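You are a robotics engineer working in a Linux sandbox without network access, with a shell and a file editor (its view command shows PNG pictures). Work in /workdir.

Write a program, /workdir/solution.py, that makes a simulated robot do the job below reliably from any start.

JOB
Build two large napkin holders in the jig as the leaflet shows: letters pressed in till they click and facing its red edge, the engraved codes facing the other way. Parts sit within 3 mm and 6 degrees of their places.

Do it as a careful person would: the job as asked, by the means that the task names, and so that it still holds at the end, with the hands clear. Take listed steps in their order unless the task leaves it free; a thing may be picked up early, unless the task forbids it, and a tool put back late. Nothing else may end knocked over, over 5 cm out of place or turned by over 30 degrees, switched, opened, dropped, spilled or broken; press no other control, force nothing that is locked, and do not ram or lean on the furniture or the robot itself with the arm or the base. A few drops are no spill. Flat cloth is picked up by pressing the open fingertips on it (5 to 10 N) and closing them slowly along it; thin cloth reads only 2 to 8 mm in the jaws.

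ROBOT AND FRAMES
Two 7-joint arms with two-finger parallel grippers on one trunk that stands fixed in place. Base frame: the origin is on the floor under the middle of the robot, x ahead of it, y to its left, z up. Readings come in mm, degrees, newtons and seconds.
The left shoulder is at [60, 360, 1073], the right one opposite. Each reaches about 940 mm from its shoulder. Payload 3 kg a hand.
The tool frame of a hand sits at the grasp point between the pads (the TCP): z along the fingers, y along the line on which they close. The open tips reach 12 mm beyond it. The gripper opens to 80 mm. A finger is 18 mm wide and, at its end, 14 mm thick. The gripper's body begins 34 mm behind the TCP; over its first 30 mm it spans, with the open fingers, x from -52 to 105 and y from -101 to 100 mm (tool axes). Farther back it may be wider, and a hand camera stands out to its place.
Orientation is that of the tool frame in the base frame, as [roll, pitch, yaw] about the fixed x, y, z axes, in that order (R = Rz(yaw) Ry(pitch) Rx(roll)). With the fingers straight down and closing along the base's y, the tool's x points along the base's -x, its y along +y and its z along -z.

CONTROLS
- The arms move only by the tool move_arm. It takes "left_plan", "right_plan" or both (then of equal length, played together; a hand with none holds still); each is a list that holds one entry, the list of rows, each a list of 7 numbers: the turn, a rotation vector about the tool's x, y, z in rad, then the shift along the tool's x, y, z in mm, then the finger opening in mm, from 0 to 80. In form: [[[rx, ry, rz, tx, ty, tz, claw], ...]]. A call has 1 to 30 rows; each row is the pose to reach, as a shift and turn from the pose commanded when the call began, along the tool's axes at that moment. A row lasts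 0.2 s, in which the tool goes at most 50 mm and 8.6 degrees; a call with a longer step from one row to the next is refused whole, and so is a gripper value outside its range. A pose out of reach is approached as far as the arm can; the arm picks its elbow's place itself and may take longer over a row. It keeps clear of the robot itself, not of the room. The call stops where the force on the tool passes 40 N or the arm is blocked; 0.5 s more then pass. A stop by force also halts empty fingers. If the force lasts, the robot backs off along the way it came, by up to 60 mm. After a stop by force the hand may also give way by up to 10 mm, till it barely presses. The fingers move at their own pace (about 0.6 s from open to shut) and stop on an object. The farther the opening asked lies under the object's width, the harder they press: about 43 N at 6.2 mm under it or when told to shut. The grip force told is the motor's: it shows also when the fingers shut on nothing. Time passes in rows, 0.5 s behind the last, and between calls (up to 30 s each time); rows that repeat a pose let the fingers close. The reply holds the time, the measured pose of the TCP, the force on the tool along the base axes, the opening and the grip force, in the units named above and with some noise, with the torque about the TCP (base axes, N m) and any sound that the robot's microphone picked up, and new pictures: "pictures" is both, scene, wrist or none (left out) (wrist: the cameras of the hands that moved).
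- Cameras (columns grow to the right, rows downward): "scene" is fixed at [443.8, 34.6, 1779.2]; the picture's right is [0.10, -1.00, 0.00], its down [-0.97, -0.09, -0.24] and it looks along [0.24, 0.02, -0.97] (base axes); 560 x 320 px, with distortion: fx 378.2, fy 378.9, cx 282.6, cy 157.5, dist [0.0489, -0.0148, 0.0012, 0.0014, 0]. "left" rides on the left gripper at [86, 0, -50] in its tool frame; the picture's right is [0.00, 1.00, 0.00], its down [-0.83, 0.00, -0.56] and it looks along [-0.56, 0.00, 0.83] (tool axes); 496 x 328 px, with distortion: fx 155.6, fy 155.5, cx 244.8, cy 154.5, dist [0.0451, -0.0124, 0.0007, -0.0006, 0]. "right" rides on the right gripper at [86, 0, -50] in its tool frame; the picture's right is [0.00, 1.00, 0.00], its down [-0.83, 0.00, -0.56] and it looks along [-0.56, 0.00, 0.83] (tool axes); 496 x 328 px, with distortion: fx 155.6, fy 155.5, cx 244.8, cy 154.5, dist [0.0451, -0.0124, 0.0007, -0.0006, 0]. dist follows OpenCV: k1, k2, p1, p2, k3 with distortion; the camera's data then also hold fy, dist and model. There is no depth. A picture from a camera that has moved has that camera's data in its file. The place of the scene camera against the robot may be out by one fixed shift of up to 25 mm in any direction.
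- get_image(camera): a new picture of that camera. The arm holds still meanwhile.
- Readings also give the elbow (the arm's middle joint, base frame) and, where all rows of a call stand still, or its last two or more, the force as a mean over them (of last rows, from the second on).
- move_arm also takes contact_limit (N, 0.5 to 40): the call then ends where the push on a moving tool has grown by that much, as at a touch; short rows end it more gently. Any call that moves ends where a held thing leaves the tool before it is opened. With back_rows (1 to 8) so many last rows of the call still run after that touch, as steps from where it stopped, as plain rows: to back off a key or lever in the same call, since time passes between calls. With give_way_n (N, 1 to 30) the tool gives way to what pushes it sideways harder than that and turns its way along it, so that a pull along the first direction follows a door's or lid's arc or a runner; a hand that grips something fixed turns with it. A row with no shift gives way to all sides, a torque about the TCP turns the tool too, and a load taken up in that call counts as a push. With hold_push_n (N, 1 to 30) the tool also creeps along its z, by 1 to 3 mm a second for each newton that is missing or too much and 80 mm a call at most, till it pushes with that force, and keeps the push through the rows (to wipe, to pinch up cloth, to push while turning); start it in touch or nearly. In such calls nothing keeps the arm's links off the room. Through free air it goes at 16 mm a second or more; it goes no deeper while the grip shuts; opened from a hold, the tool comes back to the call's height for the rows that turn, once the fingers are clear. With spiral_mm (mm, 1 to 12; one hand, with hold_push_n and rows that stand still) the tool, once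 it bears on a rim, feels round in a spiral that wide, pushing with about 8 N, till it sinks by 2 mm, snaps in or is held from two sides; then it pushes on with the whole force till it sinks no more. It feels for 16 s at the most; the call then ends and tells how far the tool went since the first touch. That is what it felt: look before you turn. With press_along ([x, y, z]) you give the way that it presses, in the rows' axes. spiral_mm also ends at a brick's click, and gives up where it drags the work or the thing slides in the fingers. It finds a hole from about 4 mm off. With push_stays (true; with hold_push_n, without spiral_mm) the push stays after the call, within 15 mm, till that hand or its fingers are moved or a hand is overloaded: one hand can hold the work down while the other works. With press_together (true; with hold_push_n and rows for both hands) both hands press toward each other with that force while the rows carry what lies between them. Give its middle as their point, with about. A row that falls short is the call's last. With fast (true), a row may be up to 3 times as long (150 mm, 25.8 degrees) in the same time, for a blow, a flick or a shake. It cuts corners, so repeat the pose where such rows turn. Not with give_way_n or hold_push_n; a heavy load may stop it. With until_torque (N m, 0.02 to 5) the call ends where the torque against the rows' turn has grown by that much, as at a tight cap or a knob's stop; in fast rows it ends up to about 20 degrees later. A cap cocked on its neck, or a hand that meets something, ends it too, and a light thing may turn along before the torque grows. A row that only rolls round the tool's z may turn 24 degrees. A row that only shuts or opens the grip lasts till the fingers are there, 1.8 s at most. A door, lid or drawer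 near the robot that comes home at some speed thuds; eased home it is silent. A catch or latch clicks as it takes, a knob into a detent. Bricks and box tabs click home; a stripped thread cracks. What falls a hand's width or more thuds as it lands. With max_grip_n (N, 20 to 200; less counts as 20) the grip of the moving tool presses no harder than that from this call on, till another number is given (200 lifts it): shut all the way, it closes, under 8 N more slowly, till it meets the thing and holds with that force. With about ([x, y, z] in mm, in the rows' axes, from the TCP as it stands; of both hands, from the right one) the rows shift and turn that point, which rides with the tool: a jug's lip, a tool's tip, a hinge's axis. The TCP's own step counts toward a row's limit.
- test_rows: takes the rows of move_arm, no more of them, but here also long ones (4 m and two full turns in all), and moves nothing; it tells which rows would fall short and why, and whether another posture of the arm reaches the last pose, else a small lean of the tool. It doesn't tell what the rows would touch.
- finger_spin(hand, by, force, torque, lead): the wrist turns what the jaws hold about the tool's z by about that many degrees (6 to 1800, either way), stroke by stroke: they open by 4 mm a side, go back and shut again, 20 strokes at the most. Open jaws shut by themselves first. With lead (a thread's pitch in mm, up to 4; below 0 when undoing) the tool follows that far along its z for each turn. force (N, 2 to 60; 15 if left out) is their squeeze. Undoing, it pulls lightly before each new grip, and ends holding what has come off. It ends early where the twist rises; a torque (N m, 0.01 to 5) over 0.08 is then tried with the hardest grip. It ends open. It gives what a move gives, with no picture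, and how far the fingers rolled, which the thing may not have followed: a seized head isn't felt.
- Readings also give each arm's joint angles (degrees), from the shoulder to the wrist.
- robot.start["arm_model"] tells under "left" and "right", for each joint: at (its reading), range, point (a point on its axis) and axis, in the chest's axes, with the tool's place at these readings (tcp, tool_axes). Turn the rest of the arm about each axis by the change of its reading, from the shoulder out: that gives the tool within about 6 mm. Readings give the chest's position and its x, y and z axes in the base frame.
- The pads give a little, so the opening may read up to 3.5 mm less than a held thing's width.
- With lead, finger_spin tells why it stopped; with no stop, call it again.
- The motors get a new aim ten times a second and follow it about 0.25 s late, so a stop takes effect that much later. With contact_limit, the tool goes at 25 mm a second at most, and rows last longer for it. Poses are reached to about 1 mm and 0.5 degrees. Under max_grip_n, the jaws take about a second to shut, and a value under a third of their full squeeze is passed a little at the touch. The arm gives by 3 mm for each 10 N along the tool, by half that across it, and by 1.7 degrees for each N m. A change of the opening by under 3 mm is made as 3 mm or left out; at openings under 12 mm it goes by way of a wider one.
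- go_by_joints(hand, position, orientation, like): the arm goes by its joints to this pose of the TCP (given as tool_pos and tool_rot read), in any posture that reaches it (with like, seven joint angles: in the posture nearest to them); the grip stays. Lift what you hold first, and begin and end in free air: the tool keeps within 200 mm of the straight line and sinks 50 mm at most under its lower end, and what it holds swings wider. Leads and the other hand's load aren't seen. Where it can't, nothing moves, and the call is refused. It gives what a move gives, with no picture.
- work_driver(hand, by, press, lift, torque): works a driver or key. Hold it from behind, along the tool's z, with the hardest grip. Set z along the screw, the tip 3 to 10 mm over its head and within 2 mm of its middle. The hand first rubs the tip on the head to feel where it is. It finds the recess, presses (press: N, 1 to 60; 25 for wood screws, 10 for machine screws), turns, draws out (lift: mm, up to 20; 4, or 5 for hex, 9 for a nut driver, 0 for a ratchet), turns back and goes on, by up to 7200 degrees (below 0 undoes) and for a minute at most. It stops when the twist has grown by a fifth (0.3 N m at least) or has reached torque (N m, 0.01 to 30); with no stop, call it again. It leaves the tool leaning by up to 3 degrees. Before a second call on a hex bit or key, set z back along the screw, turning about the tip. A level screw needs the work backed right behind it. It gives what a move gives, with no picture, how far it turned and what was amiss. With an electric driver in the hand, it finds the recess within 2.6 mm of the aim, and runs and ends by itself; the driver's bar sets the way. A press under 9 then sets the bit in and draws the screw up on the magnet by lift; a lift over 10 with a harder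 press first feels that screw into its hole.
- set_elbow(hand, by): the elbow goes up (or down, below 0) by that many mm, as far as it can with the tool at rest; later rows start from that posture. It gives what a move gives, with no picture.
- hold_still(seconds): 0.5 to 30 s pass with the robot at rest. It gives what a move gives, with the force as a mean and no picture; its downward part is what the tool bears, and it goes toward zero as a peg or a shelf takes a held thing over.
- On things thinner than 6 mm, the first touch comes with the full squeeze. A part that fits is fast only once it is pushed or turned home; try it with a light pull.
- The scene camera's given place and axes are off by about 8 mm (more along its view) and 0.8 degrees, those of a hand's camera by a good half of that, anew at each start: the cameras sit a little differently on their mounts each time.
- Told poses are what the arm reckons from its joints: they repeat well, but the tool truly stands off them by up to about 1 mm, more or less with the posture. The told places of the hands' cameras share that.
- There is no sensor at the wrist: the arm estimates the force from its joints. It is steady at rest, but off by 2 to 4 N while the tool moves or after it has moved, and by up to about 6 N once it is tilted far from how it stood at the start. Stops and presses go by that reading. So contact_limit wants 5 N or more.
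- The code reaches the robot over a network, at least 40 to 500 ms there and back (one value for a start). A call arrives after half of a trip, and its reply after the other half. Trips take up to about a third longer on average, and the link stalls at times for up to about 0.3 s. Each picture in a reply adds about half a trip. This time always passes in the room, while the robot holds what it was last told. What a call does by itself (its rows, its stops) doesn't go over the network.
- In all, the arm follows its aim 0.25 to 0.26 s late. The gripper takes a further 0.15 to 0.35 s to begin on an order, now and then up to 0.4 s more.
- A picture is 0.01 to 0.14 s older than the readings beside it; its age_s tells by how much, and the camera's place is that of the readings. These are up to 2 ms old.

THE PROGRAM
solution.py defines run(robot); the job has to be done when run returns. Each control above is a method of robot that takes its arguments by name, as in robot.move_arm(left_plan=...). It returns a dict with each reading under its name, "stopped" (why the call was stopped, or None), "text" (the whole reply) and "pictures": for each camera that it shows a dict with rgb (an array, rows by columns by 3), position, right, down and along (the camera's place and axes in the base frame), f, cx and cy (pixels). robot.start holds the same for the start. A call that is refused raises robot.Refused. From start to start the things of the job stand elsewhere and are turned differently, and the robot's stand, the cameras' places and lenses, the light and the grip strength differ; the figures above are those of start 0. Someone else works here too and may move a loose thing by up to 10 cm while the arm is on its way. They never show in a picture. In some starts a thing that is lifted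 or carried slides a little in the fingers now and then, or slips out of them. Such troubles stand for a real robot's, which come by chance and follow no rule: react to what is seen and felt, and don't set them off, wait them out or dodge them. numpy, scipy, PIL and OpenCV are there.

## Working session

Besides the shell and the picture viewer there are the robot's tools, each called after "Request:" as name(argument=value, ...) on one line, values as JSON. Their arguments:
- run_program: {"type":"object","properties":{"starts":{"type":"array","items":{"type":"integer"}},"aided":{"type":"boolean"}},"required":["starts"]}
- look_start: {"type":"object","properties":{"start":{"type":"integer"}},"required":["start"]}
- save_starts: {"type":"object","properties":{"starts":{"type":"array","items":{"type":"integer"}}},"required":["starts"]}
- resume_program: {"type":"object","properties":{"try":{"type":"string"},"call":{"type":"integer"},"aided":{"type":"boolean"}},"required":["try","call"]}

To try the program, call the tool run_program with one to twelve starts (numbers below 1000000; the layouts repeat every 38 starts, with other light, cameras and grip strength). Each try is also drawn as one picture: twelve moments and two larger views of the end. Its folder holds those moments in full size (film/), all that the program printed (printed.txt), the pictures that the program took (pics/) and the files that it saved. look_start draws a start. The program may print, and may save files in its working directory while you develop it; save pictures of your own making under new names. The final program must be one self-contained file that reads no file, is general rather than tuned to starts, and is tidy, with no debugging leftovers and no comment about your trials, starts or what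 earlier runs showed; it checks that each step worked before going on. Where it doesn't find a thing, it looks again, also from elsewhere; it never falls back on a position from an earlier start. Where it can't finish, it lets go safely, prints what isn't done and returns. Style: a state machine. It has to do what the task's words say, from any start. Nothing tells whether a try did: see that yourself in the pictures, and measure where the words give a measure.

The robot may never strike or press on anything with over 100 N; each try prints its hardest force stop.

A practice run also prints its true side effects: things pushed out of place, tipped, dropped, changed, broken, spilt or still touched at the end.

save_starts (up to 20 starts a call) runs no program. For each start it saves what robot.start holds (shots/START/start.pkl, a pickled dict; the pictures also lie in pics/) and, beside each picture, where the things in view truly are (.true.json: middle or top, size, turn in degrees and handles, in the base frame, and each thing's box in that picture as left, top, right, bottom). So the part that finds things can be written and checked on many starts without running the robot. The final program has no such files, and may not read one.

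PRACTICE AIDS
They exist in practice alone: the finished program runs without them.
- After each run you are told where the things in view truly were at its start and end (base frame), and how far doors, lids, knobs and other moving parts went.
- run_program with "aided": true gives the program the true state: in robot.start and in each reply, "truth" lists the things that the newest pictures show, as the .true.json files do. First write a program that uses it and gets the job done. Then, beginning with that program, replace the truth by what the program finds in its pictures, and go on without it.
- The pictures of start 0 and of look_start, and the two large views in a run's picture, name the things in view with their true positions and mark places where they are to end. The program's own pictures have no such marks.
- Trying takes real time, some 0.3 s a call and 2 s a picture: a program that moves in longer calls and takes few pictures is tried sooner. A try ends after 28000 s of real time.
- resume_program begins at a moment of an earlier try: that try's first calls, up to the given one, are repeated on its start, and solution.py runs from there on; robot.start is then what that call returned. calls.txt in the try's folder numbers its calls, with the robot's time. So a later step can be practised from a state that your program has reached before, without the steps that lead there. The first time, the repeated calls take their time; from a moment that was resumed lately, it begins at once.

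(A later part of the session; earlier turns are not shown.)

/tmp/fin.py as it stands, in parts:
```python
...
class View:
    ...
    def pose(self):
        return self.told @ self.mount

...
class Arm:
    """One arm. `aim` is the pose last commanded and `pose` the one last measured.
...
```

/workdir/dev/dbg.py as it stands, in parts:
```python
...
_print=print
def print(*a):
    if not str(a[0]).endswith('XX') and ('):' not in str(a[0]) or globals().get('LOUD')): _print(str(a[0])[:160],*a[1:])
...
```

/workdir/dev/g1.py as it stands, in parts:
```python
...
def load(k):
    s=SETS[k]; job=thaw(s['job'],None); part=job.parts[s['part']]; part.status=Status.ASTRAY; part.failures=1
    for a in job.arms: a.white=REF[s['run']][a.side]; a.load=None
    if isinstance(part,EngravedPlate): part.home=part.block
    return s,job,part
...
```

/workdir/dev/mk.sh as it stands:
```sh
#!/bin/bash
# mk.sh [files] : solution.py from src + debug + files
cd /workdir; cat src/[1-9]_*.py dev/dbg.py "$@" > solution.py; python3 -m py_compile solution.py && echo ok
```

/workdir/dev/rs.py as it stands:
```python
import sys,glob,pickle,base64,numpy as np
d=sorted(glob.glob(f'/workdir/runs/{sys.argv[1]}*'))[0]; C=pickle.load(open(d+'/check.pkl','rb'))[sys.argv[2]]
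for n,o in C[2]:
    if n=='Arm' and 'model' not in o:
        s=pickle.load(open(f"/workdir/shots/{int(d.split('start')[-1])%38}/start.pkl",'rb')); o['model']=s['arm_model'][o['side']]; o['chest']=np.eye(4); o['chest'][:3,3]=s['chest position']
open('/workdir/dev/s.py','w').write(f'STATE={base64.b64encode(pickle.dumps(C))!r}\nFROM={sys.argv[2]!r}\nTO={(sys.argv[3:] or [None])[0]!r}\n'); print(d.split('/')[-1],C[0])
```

Request:
run_program(starts=[0,2,6,7,9,14,17,19,22,26,28,33], aided=true)

```text
start 0: the program ran to its end; ended at 2214 s after 1253 calls; force stops 0; side effects: none; picture: runs/081_start0/film.png
truly, at the start (base frame, mm): large slotted foot middle [605.0, 370.0, 758.0], turned -90.0 degrees; large engraved plate middle [695.0, 370.0, 804.0], turned -90.0 degrees; large drilled plate middle [828.0, 370.0, 797.0], turned -90.0 degrees; large slotted foot middle [605.0, -260.0, 758.0], turned -90.0 degrees; large engraved plate middle [695.0, -260.0, 804.0], turned -90.0 degrees; large drilled plate middle [827.0, -260.0, 797.0], turned -90.0 degrees; large letter k middle [676.0, 196.0, 755.0], turned -90.0 degrees; large letter n middle [676.0, 124.0, 755.0], turned -90.0 degrees; large digit eight middle [608.0, 160.0, 755.0], turned -90.0 degrees; large digit five middle [608.0, 212.0, 755.0], turned -90.0 degrees; large digit eight middle [608.0, 108.0, 755.0], turned -90.0 degrees; large letter k middle [676.0, -86.0, 755.0], turned -90.0 degrees; large letter n middle [676.0, -14.0, 755.0], turned -90.0 degrees; large digit eight middle [608.0, 2.0, 755.0], turned -90.0 degrees; large digit five middle [608.0, -102.0, 755.0], turned -90.0 degrees; large digit eight middle [608.0, -50.0, 755.0], turned -90.0 degrees
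truly, at the end (base frame, mm): large slotted foot middle [805.0, 149.0, 753.0], turned -90.0 degrees; large engraved plate middle [695.0, 370.0, 804.0], turned -90.0 degrees; large drilled plate middle [810.0, -258.0, 797.0], turned -180.0 degrees; large slotted foot middle [805.0, -40.0, 753.0], turned -90.0 degrees; large engraved plate middle [692.0, -260.0, 804.0], turned -90.0 degrees; large drilled plate middle [783.0, 149.0, 805.0], turned -90.0 degrees; large letter k middle [676.0, 196.0, 755.0], turned -90.0 degrees; large letter n middle [664.0, 116.0, 755.0], turned -90.0 degrees; large digit eight middle [608.0, 160.0, 755.0], turned -90.0 degrees; large digit five middle [608.0, 212.0, 755.0], turned -90.0 degrees; large digit eight middle [608.0, 108.0, 755.0], turned -90.0 degrees; large letter k middle [676.0, -86.0, 755.0], turned -90.0 degrees; large letter n middle [676.0, -14.0, 755.0], turned -90.0 degrees; large digit eight middle [608.0, 2.0, 755.0], turned -90.0 degrees; large digit five middle [608.0, -102.0, 755.0], turned -90.0 degrees; large digit eight middle [608.0, -50.0, 755.0], turned -90.0 degrees
stopped

start 2: the program ran to its end; ended at 1153 s after 531 calls; force stops 0; side effects: none; picture: runs/081_start2/film.png
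truly, at the start (base frame, mm): large slotted foot middle [555.0, 270.0, 758.0], turned -90.0 degrees; large engraved plate middle [645.0, 270.0, 804.0], turned -90.0 degrees; large drilled plate middle [778.0, 270.0, 797.0], turned -90.0 degrees; large slotted foot middle [555.0, -360.0, 758.0], turned -90.0 degrees; large engraved plate middle [645.0, -360.0, 804.0], turned -90.0 degrees; large drilled plate middle [777.0, -360.0, 797.0], turned -90.0 degrees; large letter k middle [626.0, 96.0, 755.0], turned -90.0 degrees; large letter n middle [626.0, 24.0, 755.0], turned -90.0 degrees; large digit eight middle [558.0, 60.0, 755.0], turned -90.0 degrees; large digit five middle [558.0, 112.0, 755.0], turned -90.0 degrees; large digit eight middle [558.0, 8.0, 755.0], turned -90.0 degrees; large letter k middle [626.0, -186.0, 755.0], turned -90.0 degrees; large letter n middle [626.0, -114.0, 755.0], turned -90.0 degrees; large digit eight middle [558.0, -98.0, 755.0], turned -90.0 degrees; large digit five middle [558.0, -202.0, 755.0], turned -90.0 degrees; large digit eight middle [558.0, -150.0, 755.0], turned -90.0 degrees
truly, at the end (base frame, mm): large slotted foot middle [755.0, 49.0, 753.0], turned -90.0 degrees; large engraved plate middle [778.0, 49.0, 806.0], turned 90.0 degrees; large drilled plate middle [733.0, -140.0, 805.0], turned -90.0 degrees; large slotted foot middle [756.0, -141.0, 753.0], turned -90.0 degrees; large engraved plate middle [778.0, -140.0, 806.0], turned 90.0 degrees; large drilled plate middle [733.0, 50.0, 805.0], turned -90.0 degrees; large letter k middle [626.0, 96.0, 755.0], turned -90.0 degrees; large letter n middle [615.0, 16.0, 755.0], turned -90.0 degrees; large digit eight middle [558.0, 60.0, 755.0],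 turned -90.0 degrees; large digit five middle [558.0, 112.0, 755.0], turned -90.0 degrees; large digit eight middle [558.0, 8.0, 755.0], turned -90.0 degrees; large letter k middle [626.0, -186.0, 755.0], turned -90.0 degrees; large letter n middle [626.0, -114.0, 755.0], turned -90.0 degrees; large digit eight middle [558.0, -98.0, 755.0], turned -90.0 degrees; large digit five middle [558.0, -202.0, 755.0], turned -90.0 degrees; large digit eight middle [558.0, -150.0, 755.0], turned -90.0 degrees
Both napkin holders are built.

start 6: the program ran to its end; ended at 2286 s after 1606 calls; force stops 0; side effects: nh menu1 is still touched; picture: runs/081_start6/film.png
truly, at the start (base frame, mm): large slotted foot middle [655.0, 270.0, 758.0], turned -90.0 degrees; large engraved plate middle [745.0, 270.0, 804.0], turned -90.0 degrees; large drilled plate middle [878.0, 270.0, 797.0], turned -90.0 degrees; large slotted foot middle [655.0, -360.0, 758.0], turned -90.0 degrees; large engraved plate middle [745.0, -360.0, 804.0], turned -90.0 degrees; large drilled plate middle [877.0, -360.0, 797.0], turned -90.0 degrees; large letter k middle [726.0, 96.0, 755.0], turned -90.0 degrees; large letter n middle [726.0, 24.0, 755.0], turned -90.0 degrees; large digit eight middle [658.0, 60.0, 755.0], turned -90.0 degrees; large digit five middle [658.0, 112.0, 755.0], turned -90.0 degrees; large digit eight middle [658.0, 8.0, 755.0], turned -90.0 degrees; large letter k middle [726.0, -186.0, 755.0], turned -90.0 degrees; large letter n middle [726.0, -114.0, 755.0], turned -90.0 degrees; large digit eight middle [658.0, -98.0, 755.0], turned -90.0 degrees; large digit five middle [658.0, -202.0, 755.0], turned -90.0 degrees; large digit eight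 middle [658.0, -150.0, 755.0], turned -90.0 degrees
truly, at the end (base frame, mm): large slotted foot middle [855.0, 49.0, 753.0], turned -90.0 degrees; large engraved plate middle [742.0, 270.0, 804.0], turned -90.0 degrees; large drilled plate middle [833.0, -141.0, 806.0], turned -90.0 degrees; large slotted foot middle [856.0, -141.0, 754.0], turned -90.0 degrees; large engraved plate middle [874.0, -142.0, 806.0], turned 90.0 degrees; large drilled plate middle [789.0, 268.0, 777.0], turned 90.0 degrees; large letter k middle [726.0, 96.0, 755.0], turned -90.0 degrees; large letter n middle [714.0, 17.0, 755.0], turned -90.0 degrees; large digit eight middle [658.0, 60.0, 755.0], turned -90.0 degrees; large digit five middle [658.0, 112.0, 755.0], turned -90.0 degrees; large digit eight middle [658.0, 8.0, 755.0], turned -90.0 degrees; large letter k middle [726.0, -186.0, 755.0], turned -90.0 degrees; large letter n middle [726.0, -114.0, 755.0], turned -90.0 degrees; large digit eight middle [658.0, -98.0, 755.0], turned -90.0 degrees; large digit eight middle [658.0, -150.0, 755.0], turned -90.0 degrees; napkin holder leaflet middle [1103.0, 52.0, 873.0], turned -107.0 degrees
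stopped

start 7: the program ran to its end; ended at 800 s after 421 calls; force stops 0; side effects: none; picture: runs/081_start7/film.png
truly, at the start (base frame, mm): large slotted foot middle [555.0, 420.0, 758.0], turned -90.0 degrees; large engraved plate middle [645.0, 420.0, 804.0], turned -90.0 degrees; large drilled plate middle [778.0, 420.0, 797.0], turned -90.0 degrees; large slotted foot middle [555.0, -210.0, 758.0], turned -90.0 degrees; large engraved plate middle [645.0, -210.0, 804.0], turned -90.0 degrees; large drilled plate middle [777.0, -210.0, 797.0], turned -90.0 degrees; large letter k middle [626.0, 246.0, 755.0], turned -90.0 degrees; large letter n middle [626.0, 174.0, 755.0], turned -90.0 degrees; large digit eight middle [558.0, 210.0, 755.0], turned -90.0 degrees; large digit five middle [558.0, 262.0, 755.0], turned -90.0 degrees; large digit eight middle [558.0, 158.0, 755.0], turned -90.0 degrees; large letter k middle [626.0, -36.0, 755.0], turned -90.0 degrees; large letter n middle [626.0, 36.0, 755.0], turned -90.0 degrees; large digit eight middle [558.0, 52.0, 755.0], turned -90.0 degrees; large digit five middle [558.0, -52.0, 755.0], turned -90.0 degrees; large digit eight middle [558.0, 0.0, 755.0], turned -90.0 degrees
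truly, at the end (base frame, mm): large slotted foot middle [755.0, 199.0, 753.0], turned -90.0 degrees; large engraved plate middle [778.0, 200.0, 806.0], turned 90.0 degrees; large drilled plate middle [733.0, 11.0, 805.0], turned -90.0 degrees; large slotted foot middle [755.0, 10.0, 753.0], turned -90.0 degrees; large engraved plate middle [777.0, 11.0, 806.0], turned 90.0 degrees; large drilled plate middle [733.0, 199.0, 805.0], turned -90.0 degrees; large letter k middle [626.0, 246.0, 755.0], turned -90.0 degrees; large letter n middle [613.0, 166.0, 755.0], turned -90.0 degrees; large digit eight middle [558.0, 210.0, 755.0], turned -90.0 degrees; large digit five middle [558.0, 262.0, 755.0], turned -90.0 degrees; large digit eight middle [558.0, 158.0, 755.0], turned -90.0 degrees; large letter k middle [626.0, -36.0, 755.0], turned -90.0 degrees; large letter n middle [626.0, 36.0, 755.0], turned -90.0 degrees; large digit eight middle [558.0, 52.0, 755.0], turned -90.0 degrees; large digit five middle [558.0, -52.0, 755.0], turned -90.0 degrees; large digit eight middle [558.0, 0.0, 755.0], turned -90.0 degrees
Both napkin holders are built.

start 9: the program ran to its end; ended at 1218 s after 698 calls; force stops 0; side effects: none; picture: runs/081_start9/film.png
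truly, at the start (base frame, mm): large slotted foot middle [505.0, 220.0, 758.0], turned -90.0 degrees; large engraved plate middle [595.0, 220.0, 804.0], turned -90.0 degrees; large drilled plate middle [728.0, 220.0, 797.0], turned -90.0 degrees; large slotted foot middle [505.0, -410.0, 758.0], turned -90.0 degrees; large engraved plate middle [595.0, -410.0, 804.0], turned -90.0 degrees; large drilled plate middle [728.0, -410.0, 797.0], turned -90.0 degrees; large letter k middle [576.0, 46.0, 755.0], turned -90.0 degrees; large letter n middle [576.0, -26.0, 755.0], turned -90.0 degrees; large digit eight middle [508.0, 10.0, 755.0], turned -90.0 degrees; large digit five middle [508.0, 62.0, 755.0], turned -90.0 degrees; large digit eight middle [508.0, -42.0, 755.0], turned -90.0 degrees; large letter k middle [576.0, -236.0, 755.0], turned -90.0 degrees; large letter n middle [576.0, -164.0, 755.0], turned -90.0 degrees; large digit eight middle [508.0, -148.0, 755.0], turned -90.0 degrees; large digit five middle [508.0, -252.0, 755.0], turned -90.0 degrees; large digit eight middle [508.0, -200.0, 755.0], turned -90.0 degrees
truly, at the end (base frame, mm): large slotted foot middle [705.0, 1.0, 753.0], turned -90.0 degrees; large engraved plate middle [728.0, 0.0, 806.0], turned 90.0 degrees; large drilled plate middle [683.0, -191.0, 805.0], turned -90.0 degrees; large slotted foot middle [706.0, -191.0, 753.0], turned -90.0 degrees; large engraved plate middle [728.0, -190.0, 806.0], turned 90.0 degrees; large drilled plate middle [683.0, 1.0, 805.0], turned -90.0 degrees; large letter k middle [576.0, 46.0, 755.0], turned -90.0 degrees; large letter n middle [565.0, -35.0, 755.0], turned -90.0 degrees; large digit eight middle [508.0, 10.0, 755.0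], turned -90.0 degrees; large digit five middle [508.0, 62.0, 755.0], turned -90.0 degrees; large digit eight middle [508.0, -42.0, 755.0], turned -90.0 degrees; large letter k middle [576.0, -236.0, 755.0], turned -90.0 degrees; large letter n middle [576.0, -164.0, 755.0], turned -90.0 degrees; large digit eight middle [508.0, -148.0, 755.0], turned -90.0 degrees; large digit five middle [508.0, -252.0, 755.0], turned -90.0 degrees; large digit eight middle [508.0, -200.0, 755.0], turned -90.0 degrees
Both napkin holders are built.

start 14: the program ran to its end; ended at 833 s after 422 calls; force stops 0; side effects: none; picture: runs/081_start14/film.png
truly, at the start (base frame, mm): large slotted foot middle [605.0, 270.0, 758.0], turned -90.0 degrees; large engraved plate middle [695.0, 270.0, 804.0], turned -90.0 degrees; large drilled plate middle [828.0, 270.0, 797.0], turned -90.0 degrees; large slotted foot middle [605.0, -360.0, 758.0], turned -90.0 degrees; large engraved plate middle [695.0, -360.0, 804.0], turned -90.0 degrees; large drilled plate middle [828.0, -360.0, 797.0], turned -90.0 degrees; large letter k middle [676.0, 96.0, 755.0], turned -90.0 degrees; large letter n middle [676.0, 24.0, 755.0], turned -90.0 degrees; large digit eight middle [608.0, 60.0, 755.0], turned -90.0 degrees; large digit five middle [608.0, 112.0, 755.0], turned -90.0 degrees; large digit eight middle [608.0, 8.0, 755.0], turned -90.0 degrees; large letter k middle [676.0, -186.0, 755.0], turned -90.0 degrees; large letter n middle [676.0, -114.0, 755.0], turned -90.0 degrees; large digit eight middle [608.0, -98.0, 755.0], turned -90.0 degrees; large digit five middle [608.0, -202.0, 755.0], turned -90.0 degrees; large digit eight middle [608.0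, -150.0, 755.0], turned -90.0 degrees
truly, at the end (base frame, mm): large slotted foot middle [805.0, 50.0, 753.0], turned -90.0 degrees; large engraved plate middle [827.0, 50.0, 806.0], turned 90.0 degrees; large drilled plate middle [782.0, -139.0, 805.0], turned -90.0 degrees; large slotted foot middle [805.0, -139.0, 753.0], turned -90.0 degrees; large engraved plate middle [827.0, -139.0, 806.0], turned 90.0 degrees; large drilled plate middle [783.0, 50.0, 805.0], turned -90.0 degrees; large letter k middle [676.0, 96.0, 755.0], turned -90.0 degrees; large letter n middle [664.0, 16.0, 755.0], turned -90.0 degrees; large digit eight middle [608.0, 60.0, 755.0], turned -90.0 degrees; large digit five middle [608.0, 112.0, 755.0], turned -90.0 degrees; large digit eight middle [608.0, 8.0, 755.0], turned -90.0 degrees; large letter k middle [676.0, -186.0, 755.0], turned -90.0 degrees; large letter n middle [676.0, -114.0, 755.0], turned -90.0 degrees; large digit eight middle [608.0, -98.0, 755.0], turned -90.0 degrees; large digit five middle [608.0, -202.0, 755.0], turned -90.0 degrees; large digit eight middle [608.0, -150.0, 755.0], turned -90.0 degrees
Both napkin holders are built.

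start 17: the program ran to its end; ended at 1805 s after 932 calls; force stops 0; side effects: none; picture: runs/081_start17/film.png
truly, at the start (base frame, mm): large slotted foot middle [655.0, 370.0, 758.0], turned -90.0 degrees; large engraved plate middle [745.0, 370.0, 804.0], turned -90.0 degrees; large drilled plate middle [878.0, 370.0, 797.0], turned -90.0 degrees; large slotted foot middle [655.0, -260.0, 758.0], turned -90.0 degrees; large engraved plate middle [745.0, -260.0, 804.0], turned -90.0 degrees; large drilled plate middle [878.0, -260.0, 797.0], turned -90.0 degrees; large letter k middle [726.0, 196.0, 755.0], turned -90.0 degrees; large letter n middle [726.0, 124.0, 755.0], turned -90.0 degrees; large digit eight middle [658.0, 160.0, 755.0], turned -90.0 degrees; large digit five middle [658.0, 212.0, 755.0], turned -90.0 degrees; large digit eight middle [658.0, 108.0, 755.0], turned -90.0 degrees; large letter k middle [726.0, -86.0, 755.0], turned -90.0 degrees; large letter n middle [726.0, -14.0, 755.0], turned -90.0 degrees; large digit eight middle [658.0, 2.0, 755.0], turned -90.0 degrees; large digit five middle [658.0, -102.0, 755.0], turned -90.0 degrees; large digit eight middle [658.0, -50.0, 755.0], turned -90.0 degrees
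truly, at the end (base frame, mm): large slotted foot middle [855.0, 150.0, 753.0], turned -90.0 degrees; large engraved plate middle [877.0, 149.0, 806.0], turned 90.0 degrees; large drilled plate middle [833.0, -40.0, 805.0], turned -90.0 degrees; large slotted foot middle [855.0, -40.0, 753.0], turned -90.0 degrees; large engraved plate middle [857.0, -373.0, 743.0], turned -4.0 degrees; large drilled plate middle [833.0, 149.0, 805.0], turned -90.0 degrees; large letter k middle [726.0, 196.0, 755.0], turned -90.0 degrees; large letter n middle [714.0, 117.0, 755.0], turned -90.0 degrees; large digit eight middle [658.0, 160.0, 755.0], turned -90.0 degrees; large digit five middle [658.0, 212.0, 755.0], turned -90.0 degrees; large digit eight middle [658.0, 108.0, 755.0], turned -90.0 degrees; large letter k middle [726.0, -86.0, 755.0], turned -90.0 degrees; large letter n middle [726.0, -14.0, 755.0], turned -90.0 degrees; large digit eight middle [658.0, 2.0, 755.0], turned -90.0 degrees; large digit five middle [658.0, -102.0, 755.0], turned -90.0 degrees; large digit eight middle [658.0, -50.0, 755.0], turned -90.0 degrees
Not done: the right engraved plate is not fitted

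start 19: the program ran to its end; ended at 2490 s after 1432 calls; force stops 0; side effects: none; picture: runs/081_start19/film.png
truly, at the start (base frame, mm): large slotted foot middle [505.0, 270.0, 758.0], turned -90.0 degrees; large engraved plate middle [595.0, 270.0, 804.0], turned -90.0 degrees; large drilled plate middle [728.0, 270.0, 797.0], turned -90.0 degrees; large slotted foot middle [505.0, -360.0, 758.0], turned -90.0 degrees; large engraved plate middle [595.0, -360.0, 804.0], turned -90.0 degrees; large drilled plate middle [727.0, -360.0, 797.0], turned -90.0 degrees; large letter k middle [576.0, 96.0, 755.0], turned -90.0 degrees; large letter n middle [576.0, 24.0, 755.0], turned -90.0 degrees; large digit eight middle [508.0, 60.0, 755.0], turned -90.0 degrees; large digit five middle [508.0, 112.0, 755.0], turned -90.0 degrees; large digit eight middle [508.0, 8.0, 755.0], turned -90.0 degrees; large letter k middle [576.0, -186.0, 755.0], turned -90.0 degrees; large letter n middle [576.0, -114.0, 755.0], turned -90.0 degrees; large digit eight middle [508.0, -98.0, 755.0], turned -90.0 degrees; large digit five middle [508.0, -202.0, 755.0], turned -90.0 degrees; large digit eight middle [508.0, -150.0, 755.0], turned -90.0 degrees
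truly, at the end (base frame, mm): large slotted foot middle [705.0, 50.0, 753.0], turned -90.0 degrees; large engraved plate middle [592.0, 270.0, 804.0], turned -90.0 degrees; large drilled plate middle [728.0, 270.0, 797.0], turned -90.0 degrees; large slotted foot middle [705.0, -141.0, 753.0], turned -90.0 degrees; large engraved plate middle [595.0, -360.0, 804.0], turned -90.0 degrees; large drilled plate middle [639.0, 249.0, 777.0], turned 90.0 degrees; large letter k middle [576.0, 96.0, 755.0], turned -90.0 degrees; large letter n middle [565.0, 16.0, 755.0], turned -90.0 degrees; large digit eight middle [508.0, 60.0, 755.0], turned -90.0 degrees; large digit five middle [508.0, 112.0, 755.0], turned -90.0 degrees; large digit eight middle [508.0, 8.0, 755.0], turned -90.0 degrees; large letter k middle [576.0, -186.0, 755.0], turned -90.0 degrees; large letter n middle [576.0, -114.0, 755.0], turned -90.0 degrees; large digit eight middle [508.0, -98.0, 755.0], turned -90.0 degrees; large digit five middle [508.0, -202.0, 755.0], turned -90.0 degrees; large digit eight middle [508.0, -150.0, 755.0], turned -90.0 degrees
solution.py:645: UserWarning: Gimbal lock detected. Setting third angle to zero since it is not possible to uniquely determine all angles.
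  self.move(target)
stopped

start 22: the program ran to its end; ended at 1233 s after 641 calls; force stops 0; side effects: none; picture: runs/081_start22/film.png
truly, at the start (base frame, mm): large slotted foot middle [555.0, 370.0, 758.0], turned -90.0 degrees; large engraved plate middle [645.0, 370.0, 804.0], turned -90.0 degrees; large drilled plate middle [778.0, 370.0, 797.0], turned -90.0 degrees; large slotted foot middle [555.0, -260.0, 758.0], turned -90.0 degrees; large engraved plate middle [645.0, -260.0, 804.0], turned -90.0 degrees; large drilled plate middle [778.0, -260.0, 797.0], turned -90.0 degrees; large letter k middle [626.0, 196.0, 755.0], turned -90.0 degrees; large letter n middle [626.0, 124.0, 755.0], turned -90.0 degrees; large digit eight middle [558.0, 160.0, 755.0], turned -90.0 degrees; large digit five middle [558.0, 212.0, 755.0], turned -90.0 degrees; large digit eight middle [558.0, 108.0, 755.0], turned -90.0 degrees; large letter k middle [626.0, -86.0, 755.0], turned -90.0 degrees; large letter n middle [626.0, -14.0, 755.0], turned -90.0 degrees; large digit eight middle [558.0, 2.0, 755.0], turned -90.0 degrees; large digit five middle [558.0, -102.0, 755.0], turned -90.0 degrees; large digit eight middle [558.0, -50.0, 755.0], turned -90.0 degrees
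truly, at the end (base frame, mm): large slotted foot middle [755.0, 150.0, 753.0], turned -90.0 degrees; large engraved plate middle [777.0, 150.0, 806.0], turned 90.0 degrees; large drilled plate middle [733.0, -39.0, 805.0], turned -89.0 degrees; large slotted foot middle [755.0, -40.0, 753.0], turned -90.0 degrees; large engraved plate middle [777.0, -39.0, 806.0], turned 90.0 degrees; large drilled plate middle [732.0, 150.0, 805.0], turned -90.0 degrees; large letter k middle [626.0, 196.0, 755.0], turned -90.0 degrees; large letter n middle [615.0, 116.0, 755.0], turned -90.0 degrees; large digit eight middle [558.0, 160.0, 755.0], turned -90.0 degrees; large digit five middle [558.0, 212.0, 755.0], turned -90.0 degrees; large digit eight middle [558.0, 108.0, 755.0], turned -90.0 degrees; large letter k middle [626.0, -86.0, 755.0], turned -90.0 degrees; large letter n middle [626.0, -14.0, 755.0], turned -90.0 degrees; large digit eight middle [558.0, 2.0, 755.0], turned -90.0 degrees; large digit five middle [558.0, -102.0, 755.0], turned -90.0 degrees; large digit eight middle [558.0, -50.0, 755.0], turned -90.0 degrees
Both napkin holders are built.

start 26: the program ran to its end; ended at 2109 s after 1218 calls; force stops 1, the hardest at 40 N; side effects: none; picture: runs/081_start26/film.png
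truly, at the start (base frame, mm): large slotted foot middle [605.0, 220.0, 758.0], turned -90.0 degrees; large engraved plate middle [695.0, 220.0, 804.0], turned -90.0 degrees; large drilled plate middle [828.0, 220.0, 797.0], turned -90.0 degrees; large slotted foot middle [605.0, -410.0, 758.0], turned -90.0 degrees; large engraved plate middle [695.0, -410.0, 804.0], turned -90.0 degrees; large drilled plate middle [828.0, -410.0, 797.0], turned -90.0 degrees; large letter k middle [676.0, 46.0, 755.0], turned -90.0 degrees; large letter n middle [676.0, -26.0, 755.0], turned -90.0 degrees; large digit eight middle [608.0, 10.0, 755.0], turned -90.0 degrees; large digit five middle [608.0, 62.0, 755.0], turned -90.0 degrees; large digit eight middle [608.0, -42.0, 755.0], turned -90.0 degrees; large letter k middle [676.0, -236.0, 755.0], turned -90.0 degrees; large letter n middle [676.0, -164.0, 755.0], turned -90.0 degrees; large digit eight middle [608.0, -148.0, 755.0], turned -90.0 degrees; large digit five middle [608.0, -252.0, 755.0], turned -90.0 degrees; large digit eight middle [608.0, -200.0, 755.0], turned -90.0 degrees
truly, at the end (base frame, mm): large slotted foot middle [805.0, 0.0, 753.0], turned -90.0 degrees; large engraved plate middle [695.0, 220.0, 804.0], turned -90.0 degrees; large drilled plate middle [783.0, -190.0, 805.0], turned -90.0 degrees; large slotted foot middle [805.0, -190.0, 753.0], turned -90.0 degrees; large engraved plate middle [827.0, -189.0, 806.0], turned 90.0 degrees; large drilled plate middle [755.0, -430.0, 779.0], turned 90.0 degrees; large letter k middle [676.0, 46.0, 755.0], turned -90.0 degrees; large letter n middle [664.0, -34.0, 755.0], turned -90.0 degrees; large digit eight middle [608.0, 10.0, 755.0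], turned -90.0 degrees; large digit five middle [608.0, 62.0, 755.0], turned -90.0 degrees; large digit eight middle [608.0, -42.0, 755.0], turned -90.0 degrees; large letter k middle [676.0, -236.0, 755.0], turned -90.0 degrees; large letter n middle [676.0, -164.0, 755.0], turned -90.0 degrees; large digit eight middle [608.0, -148.0, 755.0], turned -90.0 degrees; large digit five middle [608.0, -252.0, 755.0], turned -90.0 degrees; large digit eight middle [608.0, -200.0, 755.0], turned -90.0 degrees
Not done: the left drilled plate is not fitted; the left engraved plate is not fitted

start 28: the program ran to its end; ended at 1404 s after 797 calls; force stops 0; side effects: none; picture: runs/081_start28/film.png
truly, at the start (base frame, mm): large slotted foot middle [605.0, 420.0, 758.0], turned -90.0 degrees; large engraved plate middle [695.0, 420.0, 804.0], turned -90.0 degrees; large drilled plate middle [828.0, 420.0, 797.0], turned -90.0 degrees; large slotted foot middle [605.0, -210.0, 758.0], turned -90.0 degrees; large engraved plate middle [695.0, -210.0, 804.0], turned -90.0 degrees; large drilled plate middle [827.0, -210.0, 797.0], turned -90.0 degrees; large letter k middle [676.0, 246.0, 755.0], turned -90.0 degrees; large letter n middle [676.0, 174.0, 755.0], turned -90.0 degrees; large digit eight middle [608.0, 210.0, 755.0], turned -90.0 degrees; large digit five middle [608.0, 262.0, 755.0], turned -90.0 degrees; large digit eight middle [608.0, 158.0, 755.0], turned -90.0 degrees; large letter k middle [676.0, -36.0, 755.0], turned -90.0 degrees; large letter n middle [676.0, 36.0, 755.0], turned -90.0 degrees; large digit eight middle [608.0, 52.0, 755.0], turned -90.0 degrees; large digit five middle [608.0, -52.0, 755.0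], turned -90.0 degrees; large digit eight middle [608.0, 0.0, 755.0], turned -90.0 degrees
truly, at the end (base frame, mm): large slotted foot middle [805.0, 199.0, 753.0], turned -90.0 degrees; large engraved plate middle [827.0, 199.0, 806.0], turned 90.0 degrees; large drilled plate middle [906.0, 233.0, 763.0], turned -91.0 degrees; large slotted foot middle [805.0, 10.0, 753.0], turned -90.0 degrees; large engraved plate middle [695.0, -210.0, 804.0], turned -90.0 degrees; large drilled plate middle [782.0, 199.0, 805.0], turned -90.0 degrees; large letter k middle [676.0, 246.0, 755.0], turned -90.0 degrees; large letter n middle [665.0, 166.0, 755.0], turned -90.0 degrees; large digit eight middle [608.0, 210.0, 755.0], turned -90.0 degrees; large digit five middle [608.0, 262.0, 755.0], turned -90.0 degrees; large digit eight middle [608.0, 158.0, 755.0], turned -90.0 degrees; large letter k middle [676.0, -36.0, 755.0], turned -90.0 degrees; large letter n middle [676.0, 36.0, 755.0], turned -90.0 degrees; large digit eight middle [608.0, 52.0, 755.0], turned -90.0 degrees; large digit five middle [608.0, -52.0, 755.0], turned -90.0 degrees; large digit eight middle [608.0, 0.0, 755.0], turned -90.0 degrees
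Not done: the right drilled plate is not fitted; the right engraved plate is not fitted

start 33: the program ran to its end; ended at 2063 s after 1094 calls; force stops 1, the hardest at 43 N; side effects: none; picture: runs/081_start33/film.png
truly, at the start (base frame, mm): large slotted foot middle [505.0, 320.0, 758.0], turned -90.0 degrees; large engraved plate middle [595.0, 320.0, 804.0], turned -90.0 degrees; large drilled plate middle [728.0, 320.0, 797.0], turned -90.0 degrees; large slotted foot middle [505.0, -310.0, 758.0], turned -90.0 degrees; large engraved plate middle [595.0, -310.0, 804.0], turned -90.0 degrees; large drilled plate middle [727.0, -310.0, 797.0], turned -90.0 degrees; large letter k middle [576.0, 146.0, 755.0], turned -90.0 degrees; large letter n middle [576.0, 74.0, 755.0], turned -90.0 degrees; large digit eight middle [508.0, 110.0, 755.0], turned -90.0 degrees; large digit five middle [508.0, 162.0, 755.0], turned -90.0 degrees; large digit eight middle [508.0, 58.0, 755.0], turned -90.0 degrees; large letter k middle [576.0, -136.0, 755.0], turned -90.0 degrees; large letter n middle [576.0, -64.0, 755.0], turned -90.0 degrees; large digit eight middle [508.0, -48.0, 755.0], turned -90.0 degrees; large digit five middle [508.0, -152.0, 755.0], turned -90.0 degrees; large digit eight middle [508.0, -100.0, 755.0], turned -90.0 degrees
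truly, at the end (base frame, mm): large slotted foot middle [706.0, 100.0, 753.0], turned -90.0 degrees; large engraved plate middle [728.0, 101.0, 806.0], turned 90.0 degrees; large drilled plate middle [682.0, -90.0, 805.0], turned -90.0 degrees; large slotted foot middle [705.0, -91.0, 753.0], turned -90.0 degrees; large engraved plate middle [742.0, -75.0, 758.0], turned -89.0 degrees; large drilled plate middle [684.0, 101.0, 805.0], turned -90.0 degrees; large letter k middle [576.0, 146.0, 755.0], turned -90.0 degrees; large letter n middle [563.0, 66.0, 755.0], turned -90.0 degrees; large digit eight middle [508.0, 110.0, 755.0], turned -90.0 degrees; large digit five middle [508.0, 162.0, 755.0], turned -90.0 degrees; large digit eight middle [508.0, 58.0, 755.0], turned -90.0 degrees; large letter k middle [576.0, -136.0, 755.0], turned -90.0 degrees; large letter n middle [576.0, -64.0, 755.0], turned -90.0 degrees; large digit eight middle [508.0, -48.0, 755.0], turned -90.0 degrees; large digit five middle [508.0, -152.0, 755.0], turned -90.0 degrees; large digit eight middle [508.0, -100.0, 755.0], turned -90.0 degrees
Not done: the right engraved plate is not fitted
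```

```bash
cd /workdir; python3 dev/sum1.py 081 | grep -v '_N:' | cut -c1-400
```

```text
## s/081_start0 
  right_drilled_plate: INJ <52 INST slip left hand>
  S:right_drilled_plate: l X.31 X.29 l X.30 X.29 l X.25 X.34 l X.80 X.77 M81r49(312,18,66) L0.1 / l X.86 NUDGE / X.84 NUDGE / X.87 NUDGE / X.89 M98r45(316,14,56) L1.1 / X.97 NUDGE / X.83 M105r47(314,14,48) L0.6 / X.91 NUDGE / X.84 NUDGE / X.87 NUDGE / l X.19 X.88 M125r45(316,14,56) L0.3 / X.98 NUDGE / X.78 X.78 M135r45(310,15,61) L0.4 / X.92 NUDGE / X.84 M142r49(316,14,56) L1.4 / X.98 NUDGE / l X.
  end 2214 s stopped
## /081_start14 
  end 825 s Both napkin holders are built.
## /081_start17 
  left_engraved_plate: INJ <60 TAKE slip left hand>
  right_engraved_plate: i i i i i i i i i <71 INST its tabs did not find their slots> i i i i i i i i i i i i i i i i i i i i i <72 INST its tabs did not find their slots> i i i i i i i i i i i i i i i i i i i i i <73 INST its tabs did not find their slots> L4.0 !reach:the arm can't take that p off
  S:right_engraved_plate: X.81 <79 REST there is no room to grip it> / X.80 X.82 <85 REST there is no room to grip it> / X.76 X.79 <91 REST there is no room to grip it> / X.85 <94 REST there is no room to grip it> / X.76 X.75 <100 REST there is no room to grip it> / X.79 X.81 <106 REST there is no room to grip it> / X.74 X.74 <112 REST there is no room to grip it> / X.80 X.80 <118 REST there is no
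  end 1798 s Not done: the right engraved plate is not fitted
## /081_start19 
  right_foot: INJ <40 TAKE slip right hand>
  S:right_foot: l X.79 X.77 M50r7E d d d d d d d d d <53 INST it did not go between the fences> d d d d d d d d d <55 INST it did not go between the fences> L0.0 / X.62 l X.11 X.14 l X.04 X.61 M78r1E d
  left_drilled_plate: INJ <84 INST slip right hand>
  S:left_drilled_plate: l X.16 X.26 l l l X.14 X.16 l X.19 X.11 l X.13 X.10 l X.18 X.38 l X.23 X.39 <147 SEAR it was not found> / l X.06 X.22 l l l X.13 X.11 l X.08 X.54 l X.14 X.49 l X.09 X.21 l X.23 X.39 <210 SEAR it was not found> / l X.16 X.07 l l l X.12 X.10 l X.12 X.46 l X.09 X.57 l X.15 X.23 l X.43 X.09 <273 SEAR it was not found>
  end 2490 s stopped
## s/081_start2 
  left_drilled_plate: INJ <45 INST slip right hand>
  S:left_drilled_plate: l X.27 X.87 M55r7(315,24,52) L0.1 / X.96
  end 1144 s Both napkin holders are built.
## /081_start22 
  right_foot: INJ <40 TAKE slip right hand>
  S:right_foot: l X.96 M47r4E d d d d d d d d d <50 INST it did not go between the fences> d d d d d d d d d <52 INST it did not go between the fences> L0.3 / X.82 M56r-2E d
  left_drilled_plate: INJ !thud <62 INST slip right hand>
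  end 1226 s Both napkin holders are built.
## /081_start26 
  left_drilled_plate: INJ <45 INST slip right hand>
  S:left_drilled_plate: l l l l X.77 X.74 M65r61(307,28,80) L0.6 / l X.92 NUDGE / X.93 NUDGE / X.92 M79r45(317,13,63) L1.0 / X.90 NUDGE / X.92 M86r44(310,15,59) L0.1 / X.95 NUDGE / X.96 M93r47(317,13,63) L1.1 / X.97 NUDGE / X.92 NUDGE / X.91 M103r38(310,15,59) L0.4 / X.94 NUDGE / X.93 NUDGE / X.94 NUDGE / X.89 NUDGE / X.89 M119r40(314,15,55) !40 N !lost <119 REST slip right hand> / X.87 NUDGE / X.
  end 2103 s Not done: the left drilled plate is not fitted; the left engraved plate is not fitted
## /081_start28 
  right_foot: INJ <42 INST slip right hand>
  right_drilled_plate: INJ <58 INST slip left hand>
  S:right_drilled_plate: l l l X.98 <71 REST there is no room to grip it> / l X.07 X.95 <81 REST there is no room to grip it> / l X.08 X.92 <91 REST there is no room to grip it> / X.89 <94 REST there is no room to grip it>
  S:right_drilled_plate: l X.15 X.94 <109 REST there is no room to grip it> / X.82 <112 REST there is no room to grip it> / l X.29 X.58 <122 REST there is no room to grip it> / X.82 <125 REST there is no room to grip it> / l X.13 X.90 <135 REST there is no room to grip it> / X.84 <138 REST there is no room to grip it> / X.82 <141 REST there is no room to grip it>
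  end 1396 s Not done: the right drilled plate is not fitted; the right engraved plate is not fitted
## /081_start33 
  right_foot: INJ <41 INST slip right hand>
  right_engraved_plate: INJ <70 TAKE slip right hand>
  S:right_engraved_plate: l l l l l X.06 l X.18 l l off !43 N X.38 X.61 <124 REST there is no room to grip it> / X.72 X.73 <131 REST there is no room to grip it> / X.77 X.74 <138 REST there is no room to grip it> / X.78 X.77 <145 REST there is no room to grip it> / X.78 X.79 <152 REST there is no room to grip it> / X.71 X.75 <159 REST there is no room to grip it> / X.77 X.77 <166 REST there is no 
  end 2055 s Not done: the right engraved plate is not fitted
## s/081_start6 
  left_drilled_plate: INJ <51 INST slip right hand>
  S:left_drilled_plate: l l X.05 X.03 l X.12 X.49 l l X.05 X.06 l X.14 X.08 l X.14 X.12 l X.10 X.08 <114 SEAR it was not found> / l l X.09 X.04 l X.05 X.48 l l X.04 X.07 l X.56 X.05 l X.20 X.07 l X.11 X.05 <177 SEAR it was not found> / l l X.07 X.55 l l l X.06 X.04 l X.12 X.04 l X.27 X.11 l X.47 X.08 <237 SEAR it was not found> / l l X.12 X.05 l X.06 X.47 l l X.22 X.04 l X.14 X.07 l X.11 X.06 l X.
  right_engraved_plate: INJ i i i i i i i i i <308 INST its tabs did not find their slots>
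  end 2286 s stopped
## s/081_start7 
  right_engraved_plate: !reach:joint 5, 6 at its end (1  off !reach:joint 5, 6 at its end (1  off i
  end 792 s Both napkin holders are built.
## s/081_start9 
  right_engraved_plate: INJ !thud <65 TAKE slip right hand>
  S:right_engraved_plate: l X.08 X.50 l l l l X.03 X.64 M108r20(-315,22,50) L1.4 / X.96
  end 1211 s Both napkin holders are built.
```

```bash
cd /workdir; ls runs/081_start0 runs/081_start0/film; grep -h INJECT runs/081_start*/notes.txt | head -30; cat dev/k1.py; python3 -c "
from PIL import Image
import glob
for f in sorted(glob.glob('runs/081_start0/film/*'))[-3:]: print(f, Image.open(f).size)
print(Image.open('runs/081_start0/film.png').size)"
```

```text
runs/081_start0:
calls.txt
check.pkl
film
film.png
log.pkl
notes.txt
pics
printed.txt
solution.py

runs/081_start0/film:
00_0s.png
01_52s.png
02_127s.png
03_204s.png
04_322s.png
05_493s.png
06_755s.png
07_931s.png
08_1155s.png
09_1422s.png
10_1947s.png
11_2214s.png
[280,52] INJECT right drilled plate [ 45. -55. 192.]
[295,55] INJECT right drilled plate [ 94. -26.  73.]
[333,60] INJECT left engraved plate [-314. -108.   85.]
[203,40] INJECT right foot [ 315. -230.   45.]
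[494,84] INJECT left drilled plate [-45. -55. 145.]
[230,45] INJECT left drilled plate [ 79. -56. 220.]
[198,40] INJECT right foot [ 314. -229.   44.]
[382,62] INJECT left drilled plate [314.  22. 139.]
[236,45] INJECT left drilled plate [-45. -56. 145.]
[201,42] INJECT right foot [94. -1. 20.]
[317,58] INJECT right drilled plate [-94. -38. 217.]
[198,41] INJECT right foot [95. -0. 34.]
[406,70] INJECT right engraved plate [265.  20. 188.]
[257,51] INJECT left drilled plate [-45. -55. 145.]
[1548,308] INJECT right engraved plate [94. 14. 72.]
[382,65] INJECT right engraved plate [265.  19. 187.]
exec(open('/workdir/dev/lib.py').read())
run=sys.argv[1]; idx=[int(a) for a in sys.argv[2].split(',')]; s=int(sys.argv[3]) if len(sys.argv)>3 else 2
L=loadlog(run); ims=[]
for i in idx:
    v=mkview(L[i]); im=overlay(v,[],s,gain=1.8)
    if len(sys.argv)>4:
        x0,y0,x1,y1=[int(a)*s for a in sys.argv[4].split(',')]; im=im[y0:y1,x0:x1]
    im=np.ascontiguousarray(im); cv2.putText(im,str(i),(3,14),0,.5,(0,255,255)); ims.append(im)
    print(i,[(t['name'][-9:],[round(c,1) for c in t['centre']],t['yaw'],t['tilt']) for t in L[i]['truth'] if t['centre'][2]>765 and ('digit' in t['name'] or 'letter' in t['name'] or 'drilled' in t['name'])][:7])
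n=max(1,1500//ims[0].shape[1]); show([ims[k:k+n] for k in range(0,len(ims),n)])
runs/081_start0/film/09_1422s.png (640, 400)
runs/081_start0/film/10_1947s.png (640, 400)
runs/081_start0/film/11_2214s.png (640, 400)
(1280, 1000)
```

```bash
cd /workdir; cat > dev/f1.py <<'EOF'
import sys,glob,cv2,numpy as np
ims=[]
for a in sys.argv[1:]:
    r,k=a.split(':'); f=sorted(glob.glob(f'/workdir/runs/{r}/film/*'))[int(k)]; im=cv2.imread(f); cv2.putText(im,r+' '+f.split('_')[-1],(5,16),0,.55,(0,255,255),2); ims.append(im)
while len(ims)%2: ims.append(0*ims[0])
cv2.imwrite('/workdir/v/a.png',np.vstack([np.hstack(ims[k:k+2]) for k in range(0,len(ims),2)]))
EOF
python3 dev/f1.py 081_start0:6 081_start6:6 081_start19:10 081_start26:11 081_start28:11 081_start33:11
```

```text
(no output)
```

View /workdir/v/a.png

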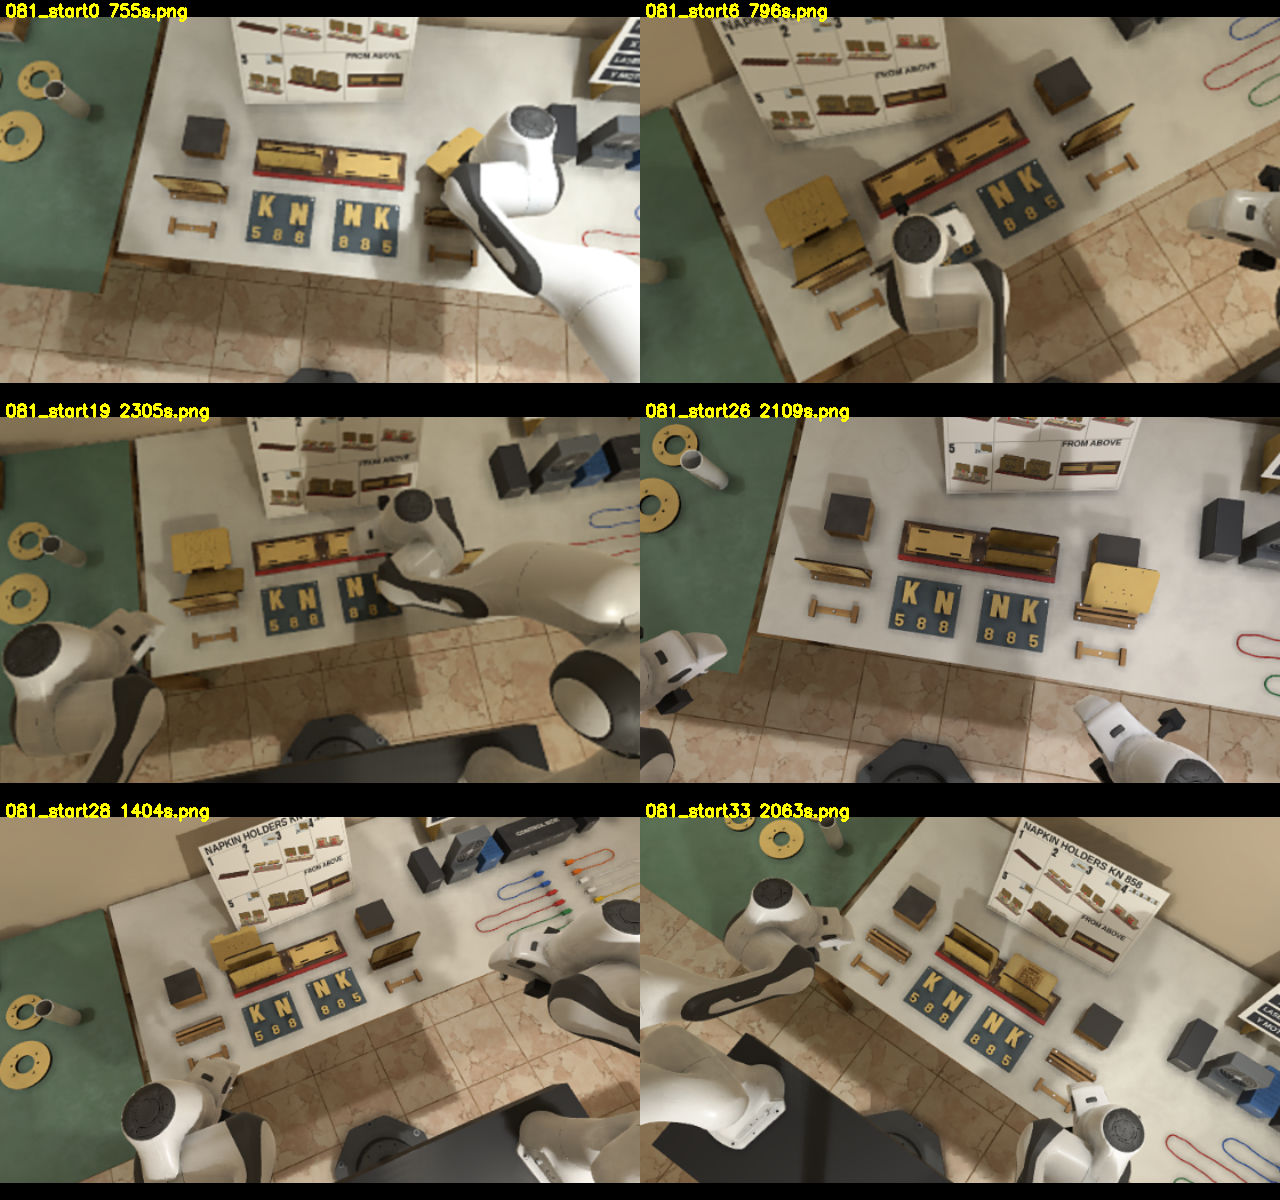

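```bash
cd /workdir; grep -A14 INJECT runs/081_start6/notes.txt | head -18 | cut -c1-200; grep -A8 INJECT runs/081_start26/notes.txt | head -10 | cut -c1-200; ls runs/081_start6/film runs/081_start26/film | tr '\n' ' '; python3 - <<'EOF'
import pickle
for s in (6,19,26):
    L=pickle.load(open(f'/workdir/runs/081_start{s}/log.pkl','rb')); i={6:51,19:84,26:45}[s]
    for k in range(i-1,i+4): print(s,k,L[k]['call'],[([round(c) for c in t['centre']],t['yaw'],t['tilt']) for t in L[k]['truth'] if 'drilled' in t['name']])
EOF
```

```text
[257,51] INJECT left drilled plate [-45. -55. 145.]
[259,51] MOVE FAILED target [ 796.73  -42.16  837.34 -126.14  -89.8   -54.69] at [ 797.2  -42.1  837.4 -151.6  -89.8  -29.3] q [  30.2   56.4   -1.8   86.8 -143.7   57.9  -19.4]
[259,51] FAILED INSTALL left drilled plate it slipped out of the right hand
[259,51] == RECOVER:left_drilled_plate 428
[264,51] joints right [  25.   -1.   -9.  129.   -0.   52. -119.] 4.3
[267,51] joints left [  31.   -1.  -16.  129.   -0.   52. -119.] 1.9
[268,51] == SEARCH:left_drilled_plate 445
[270,52] stands left drilled plate 9.90 11.29 -5.77 0.34
[281,54] joints left [  39.   -1.  -23.  129.   -0.   52. -119.] 1.4
[290,56] lead [-43.   -22.    15.25] 0.31
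[302,59] lead [-283.  -61.   -2.] 0.29
[305,59] joints right [  27.   -1.  -11.  129.   -0.   52. -119.] 1.9
[320,62] examine left drilled plate [-630.09  -83.74  -56.35  178.88    0.05  162.27] 0.05 3
[336,65] examine left drilled plate [-623.74  -87.35  -63.64   10.89   12.82  -10.06] 0.03 6
[336,65] lead [-130.    -13.     15.38] 0.27
--
[1548,308] INJECT right engraved plate [94. 14. 72.]
[1557,308] insert 0.00 0.00 [ 0.57 14.26  3.04  5.89 -0.17 -0.31] [-1.9  1.9 25.4]
[236,45] INJECT left drilled plate [-45. -56. 145.]
[238,45] MOVE FAILED target [747.16 -92.46 836.86 -89.5  -89.87 -90.67] at [ 746.7  -92.5  836.8  -43.4  -89.8 -136.6] q [  29.4   47.8   -2.2  104.7 -148.9   65.3  -12.2]
[238,45] FAILED INSTALL left drilled plate it slipped out of the right hand
[238,45] == RECOVER:left_drilled_plate 421
[243,45] joints right [  24.   -1.   -8.  129.   -0.   52. -119.] 4.3
[246,45] joints left [  27.   -1.  -12.  129.   -0.   52. -119.] 1.8
[247,45] == SEARCH:left_drilled_plate 438
[249,46] stands left drilled plate 0.39 4.47 -1.98 0.35
[252,46] joints left [  24.   -1.   -8.  129.    0.   52. -119.] 1.7
runs/081_start26/film: 00_0s.png 01_49s.png 02_123s.png 03_190s.png 04_295s.png 05_564s.png 06_694s.png 07_954s.png 08_1181s.png 09_1453s.png 10_1983s.png 11_2109s.png  runs/081_start6/film: 00_0s.png 01_48s.png 02_122s.png 03_197s.png 04_378s.png 05_578s.png 06_796s.png 07_984s.png 08_1350s.png 09_1663s.png 10_2154s.png 11_2286s.png 6 50 238 [([878, 270, 797], -90.0, 0), ([877, -360, 797], -90.0, 0)]
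6 51 249 [([878, 270, 797], -90.0, 0), ([878, -360, 817], -90.0, 0)]
6 52 270 [([878, 270, 797], -90.0, 0), ([789, 268, 777], 90.0, 142)]
6 53 274 [([878, 270, 797], -90.0, 0), ([789, 268, 777], 90.0, 142)]
6 54 278 [([878, 270, 797], -90.0, 0), ([789, 268, 777], 90.0, 142)]
19 83 475 [([728, 270, 797], -90.0, 0), ([727, -360, 797], -90.0, 0)]
19 84 486 [([728, 270, 797], -90.0, 0), ([728, -360, 817], -90.0, 0)]
19 85 507 [([728, 270, 797], -90.0, 0), ([639, 249, 777], 90.0, 142)]
19 86 511 [([728, 270, 797], -90.0, 0), ([639, 249, 777], 90.0, 142)]
19 87 515 [([728, 270, 797], -90.0, 0), ([639, 249, 777], 90.0, 142)]
26 44 217 [([828, 220, 797], -90.0, 0), ([828, -410, 797], -90.0, 0)]
26 45 228 [([828, 220, 797], -90.0, 0), ([828, -410, 816], -90.0, 0)]
26 46 249 [([828, 220, 797], -90.0, 0), ([741, 225, 796], 86.0, 90)]
26 47 257 [([828, 220, 797], -90.0, 0), ([741, 225, 796], 86.0, 90)]
26 48 261 [([828, 220, 797], -90.0, 0), ([741, 225, 796], 86.0, 90)]
```

```bash
cd /workdir; python3 dev/rs.py 081_start26 RECOVER:left_drilled_plate SEARCH:left_drilled_plate; cat > /tmp/t.py <<'EOF'
LOUD=True
_r=Arm.read
def read(self,reply,aim=None):
    _r(self,reply,aim)
    if hasattr(self,'aim') and hasattr(self,'camera'):
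        g=self.robot.get_image(camera='scene')
        _print(self.side,self.pose[:3,3].round(),[([round(c) for c in t['centre']],t['yaw'],t['tilt']) for t in g['truth'] if 'drilled' in t['name']])
Arm.read=read
EOF
dev/mk.sh dev/s.py /tmp/t.py
```

```text
081_start26 238
ok
```

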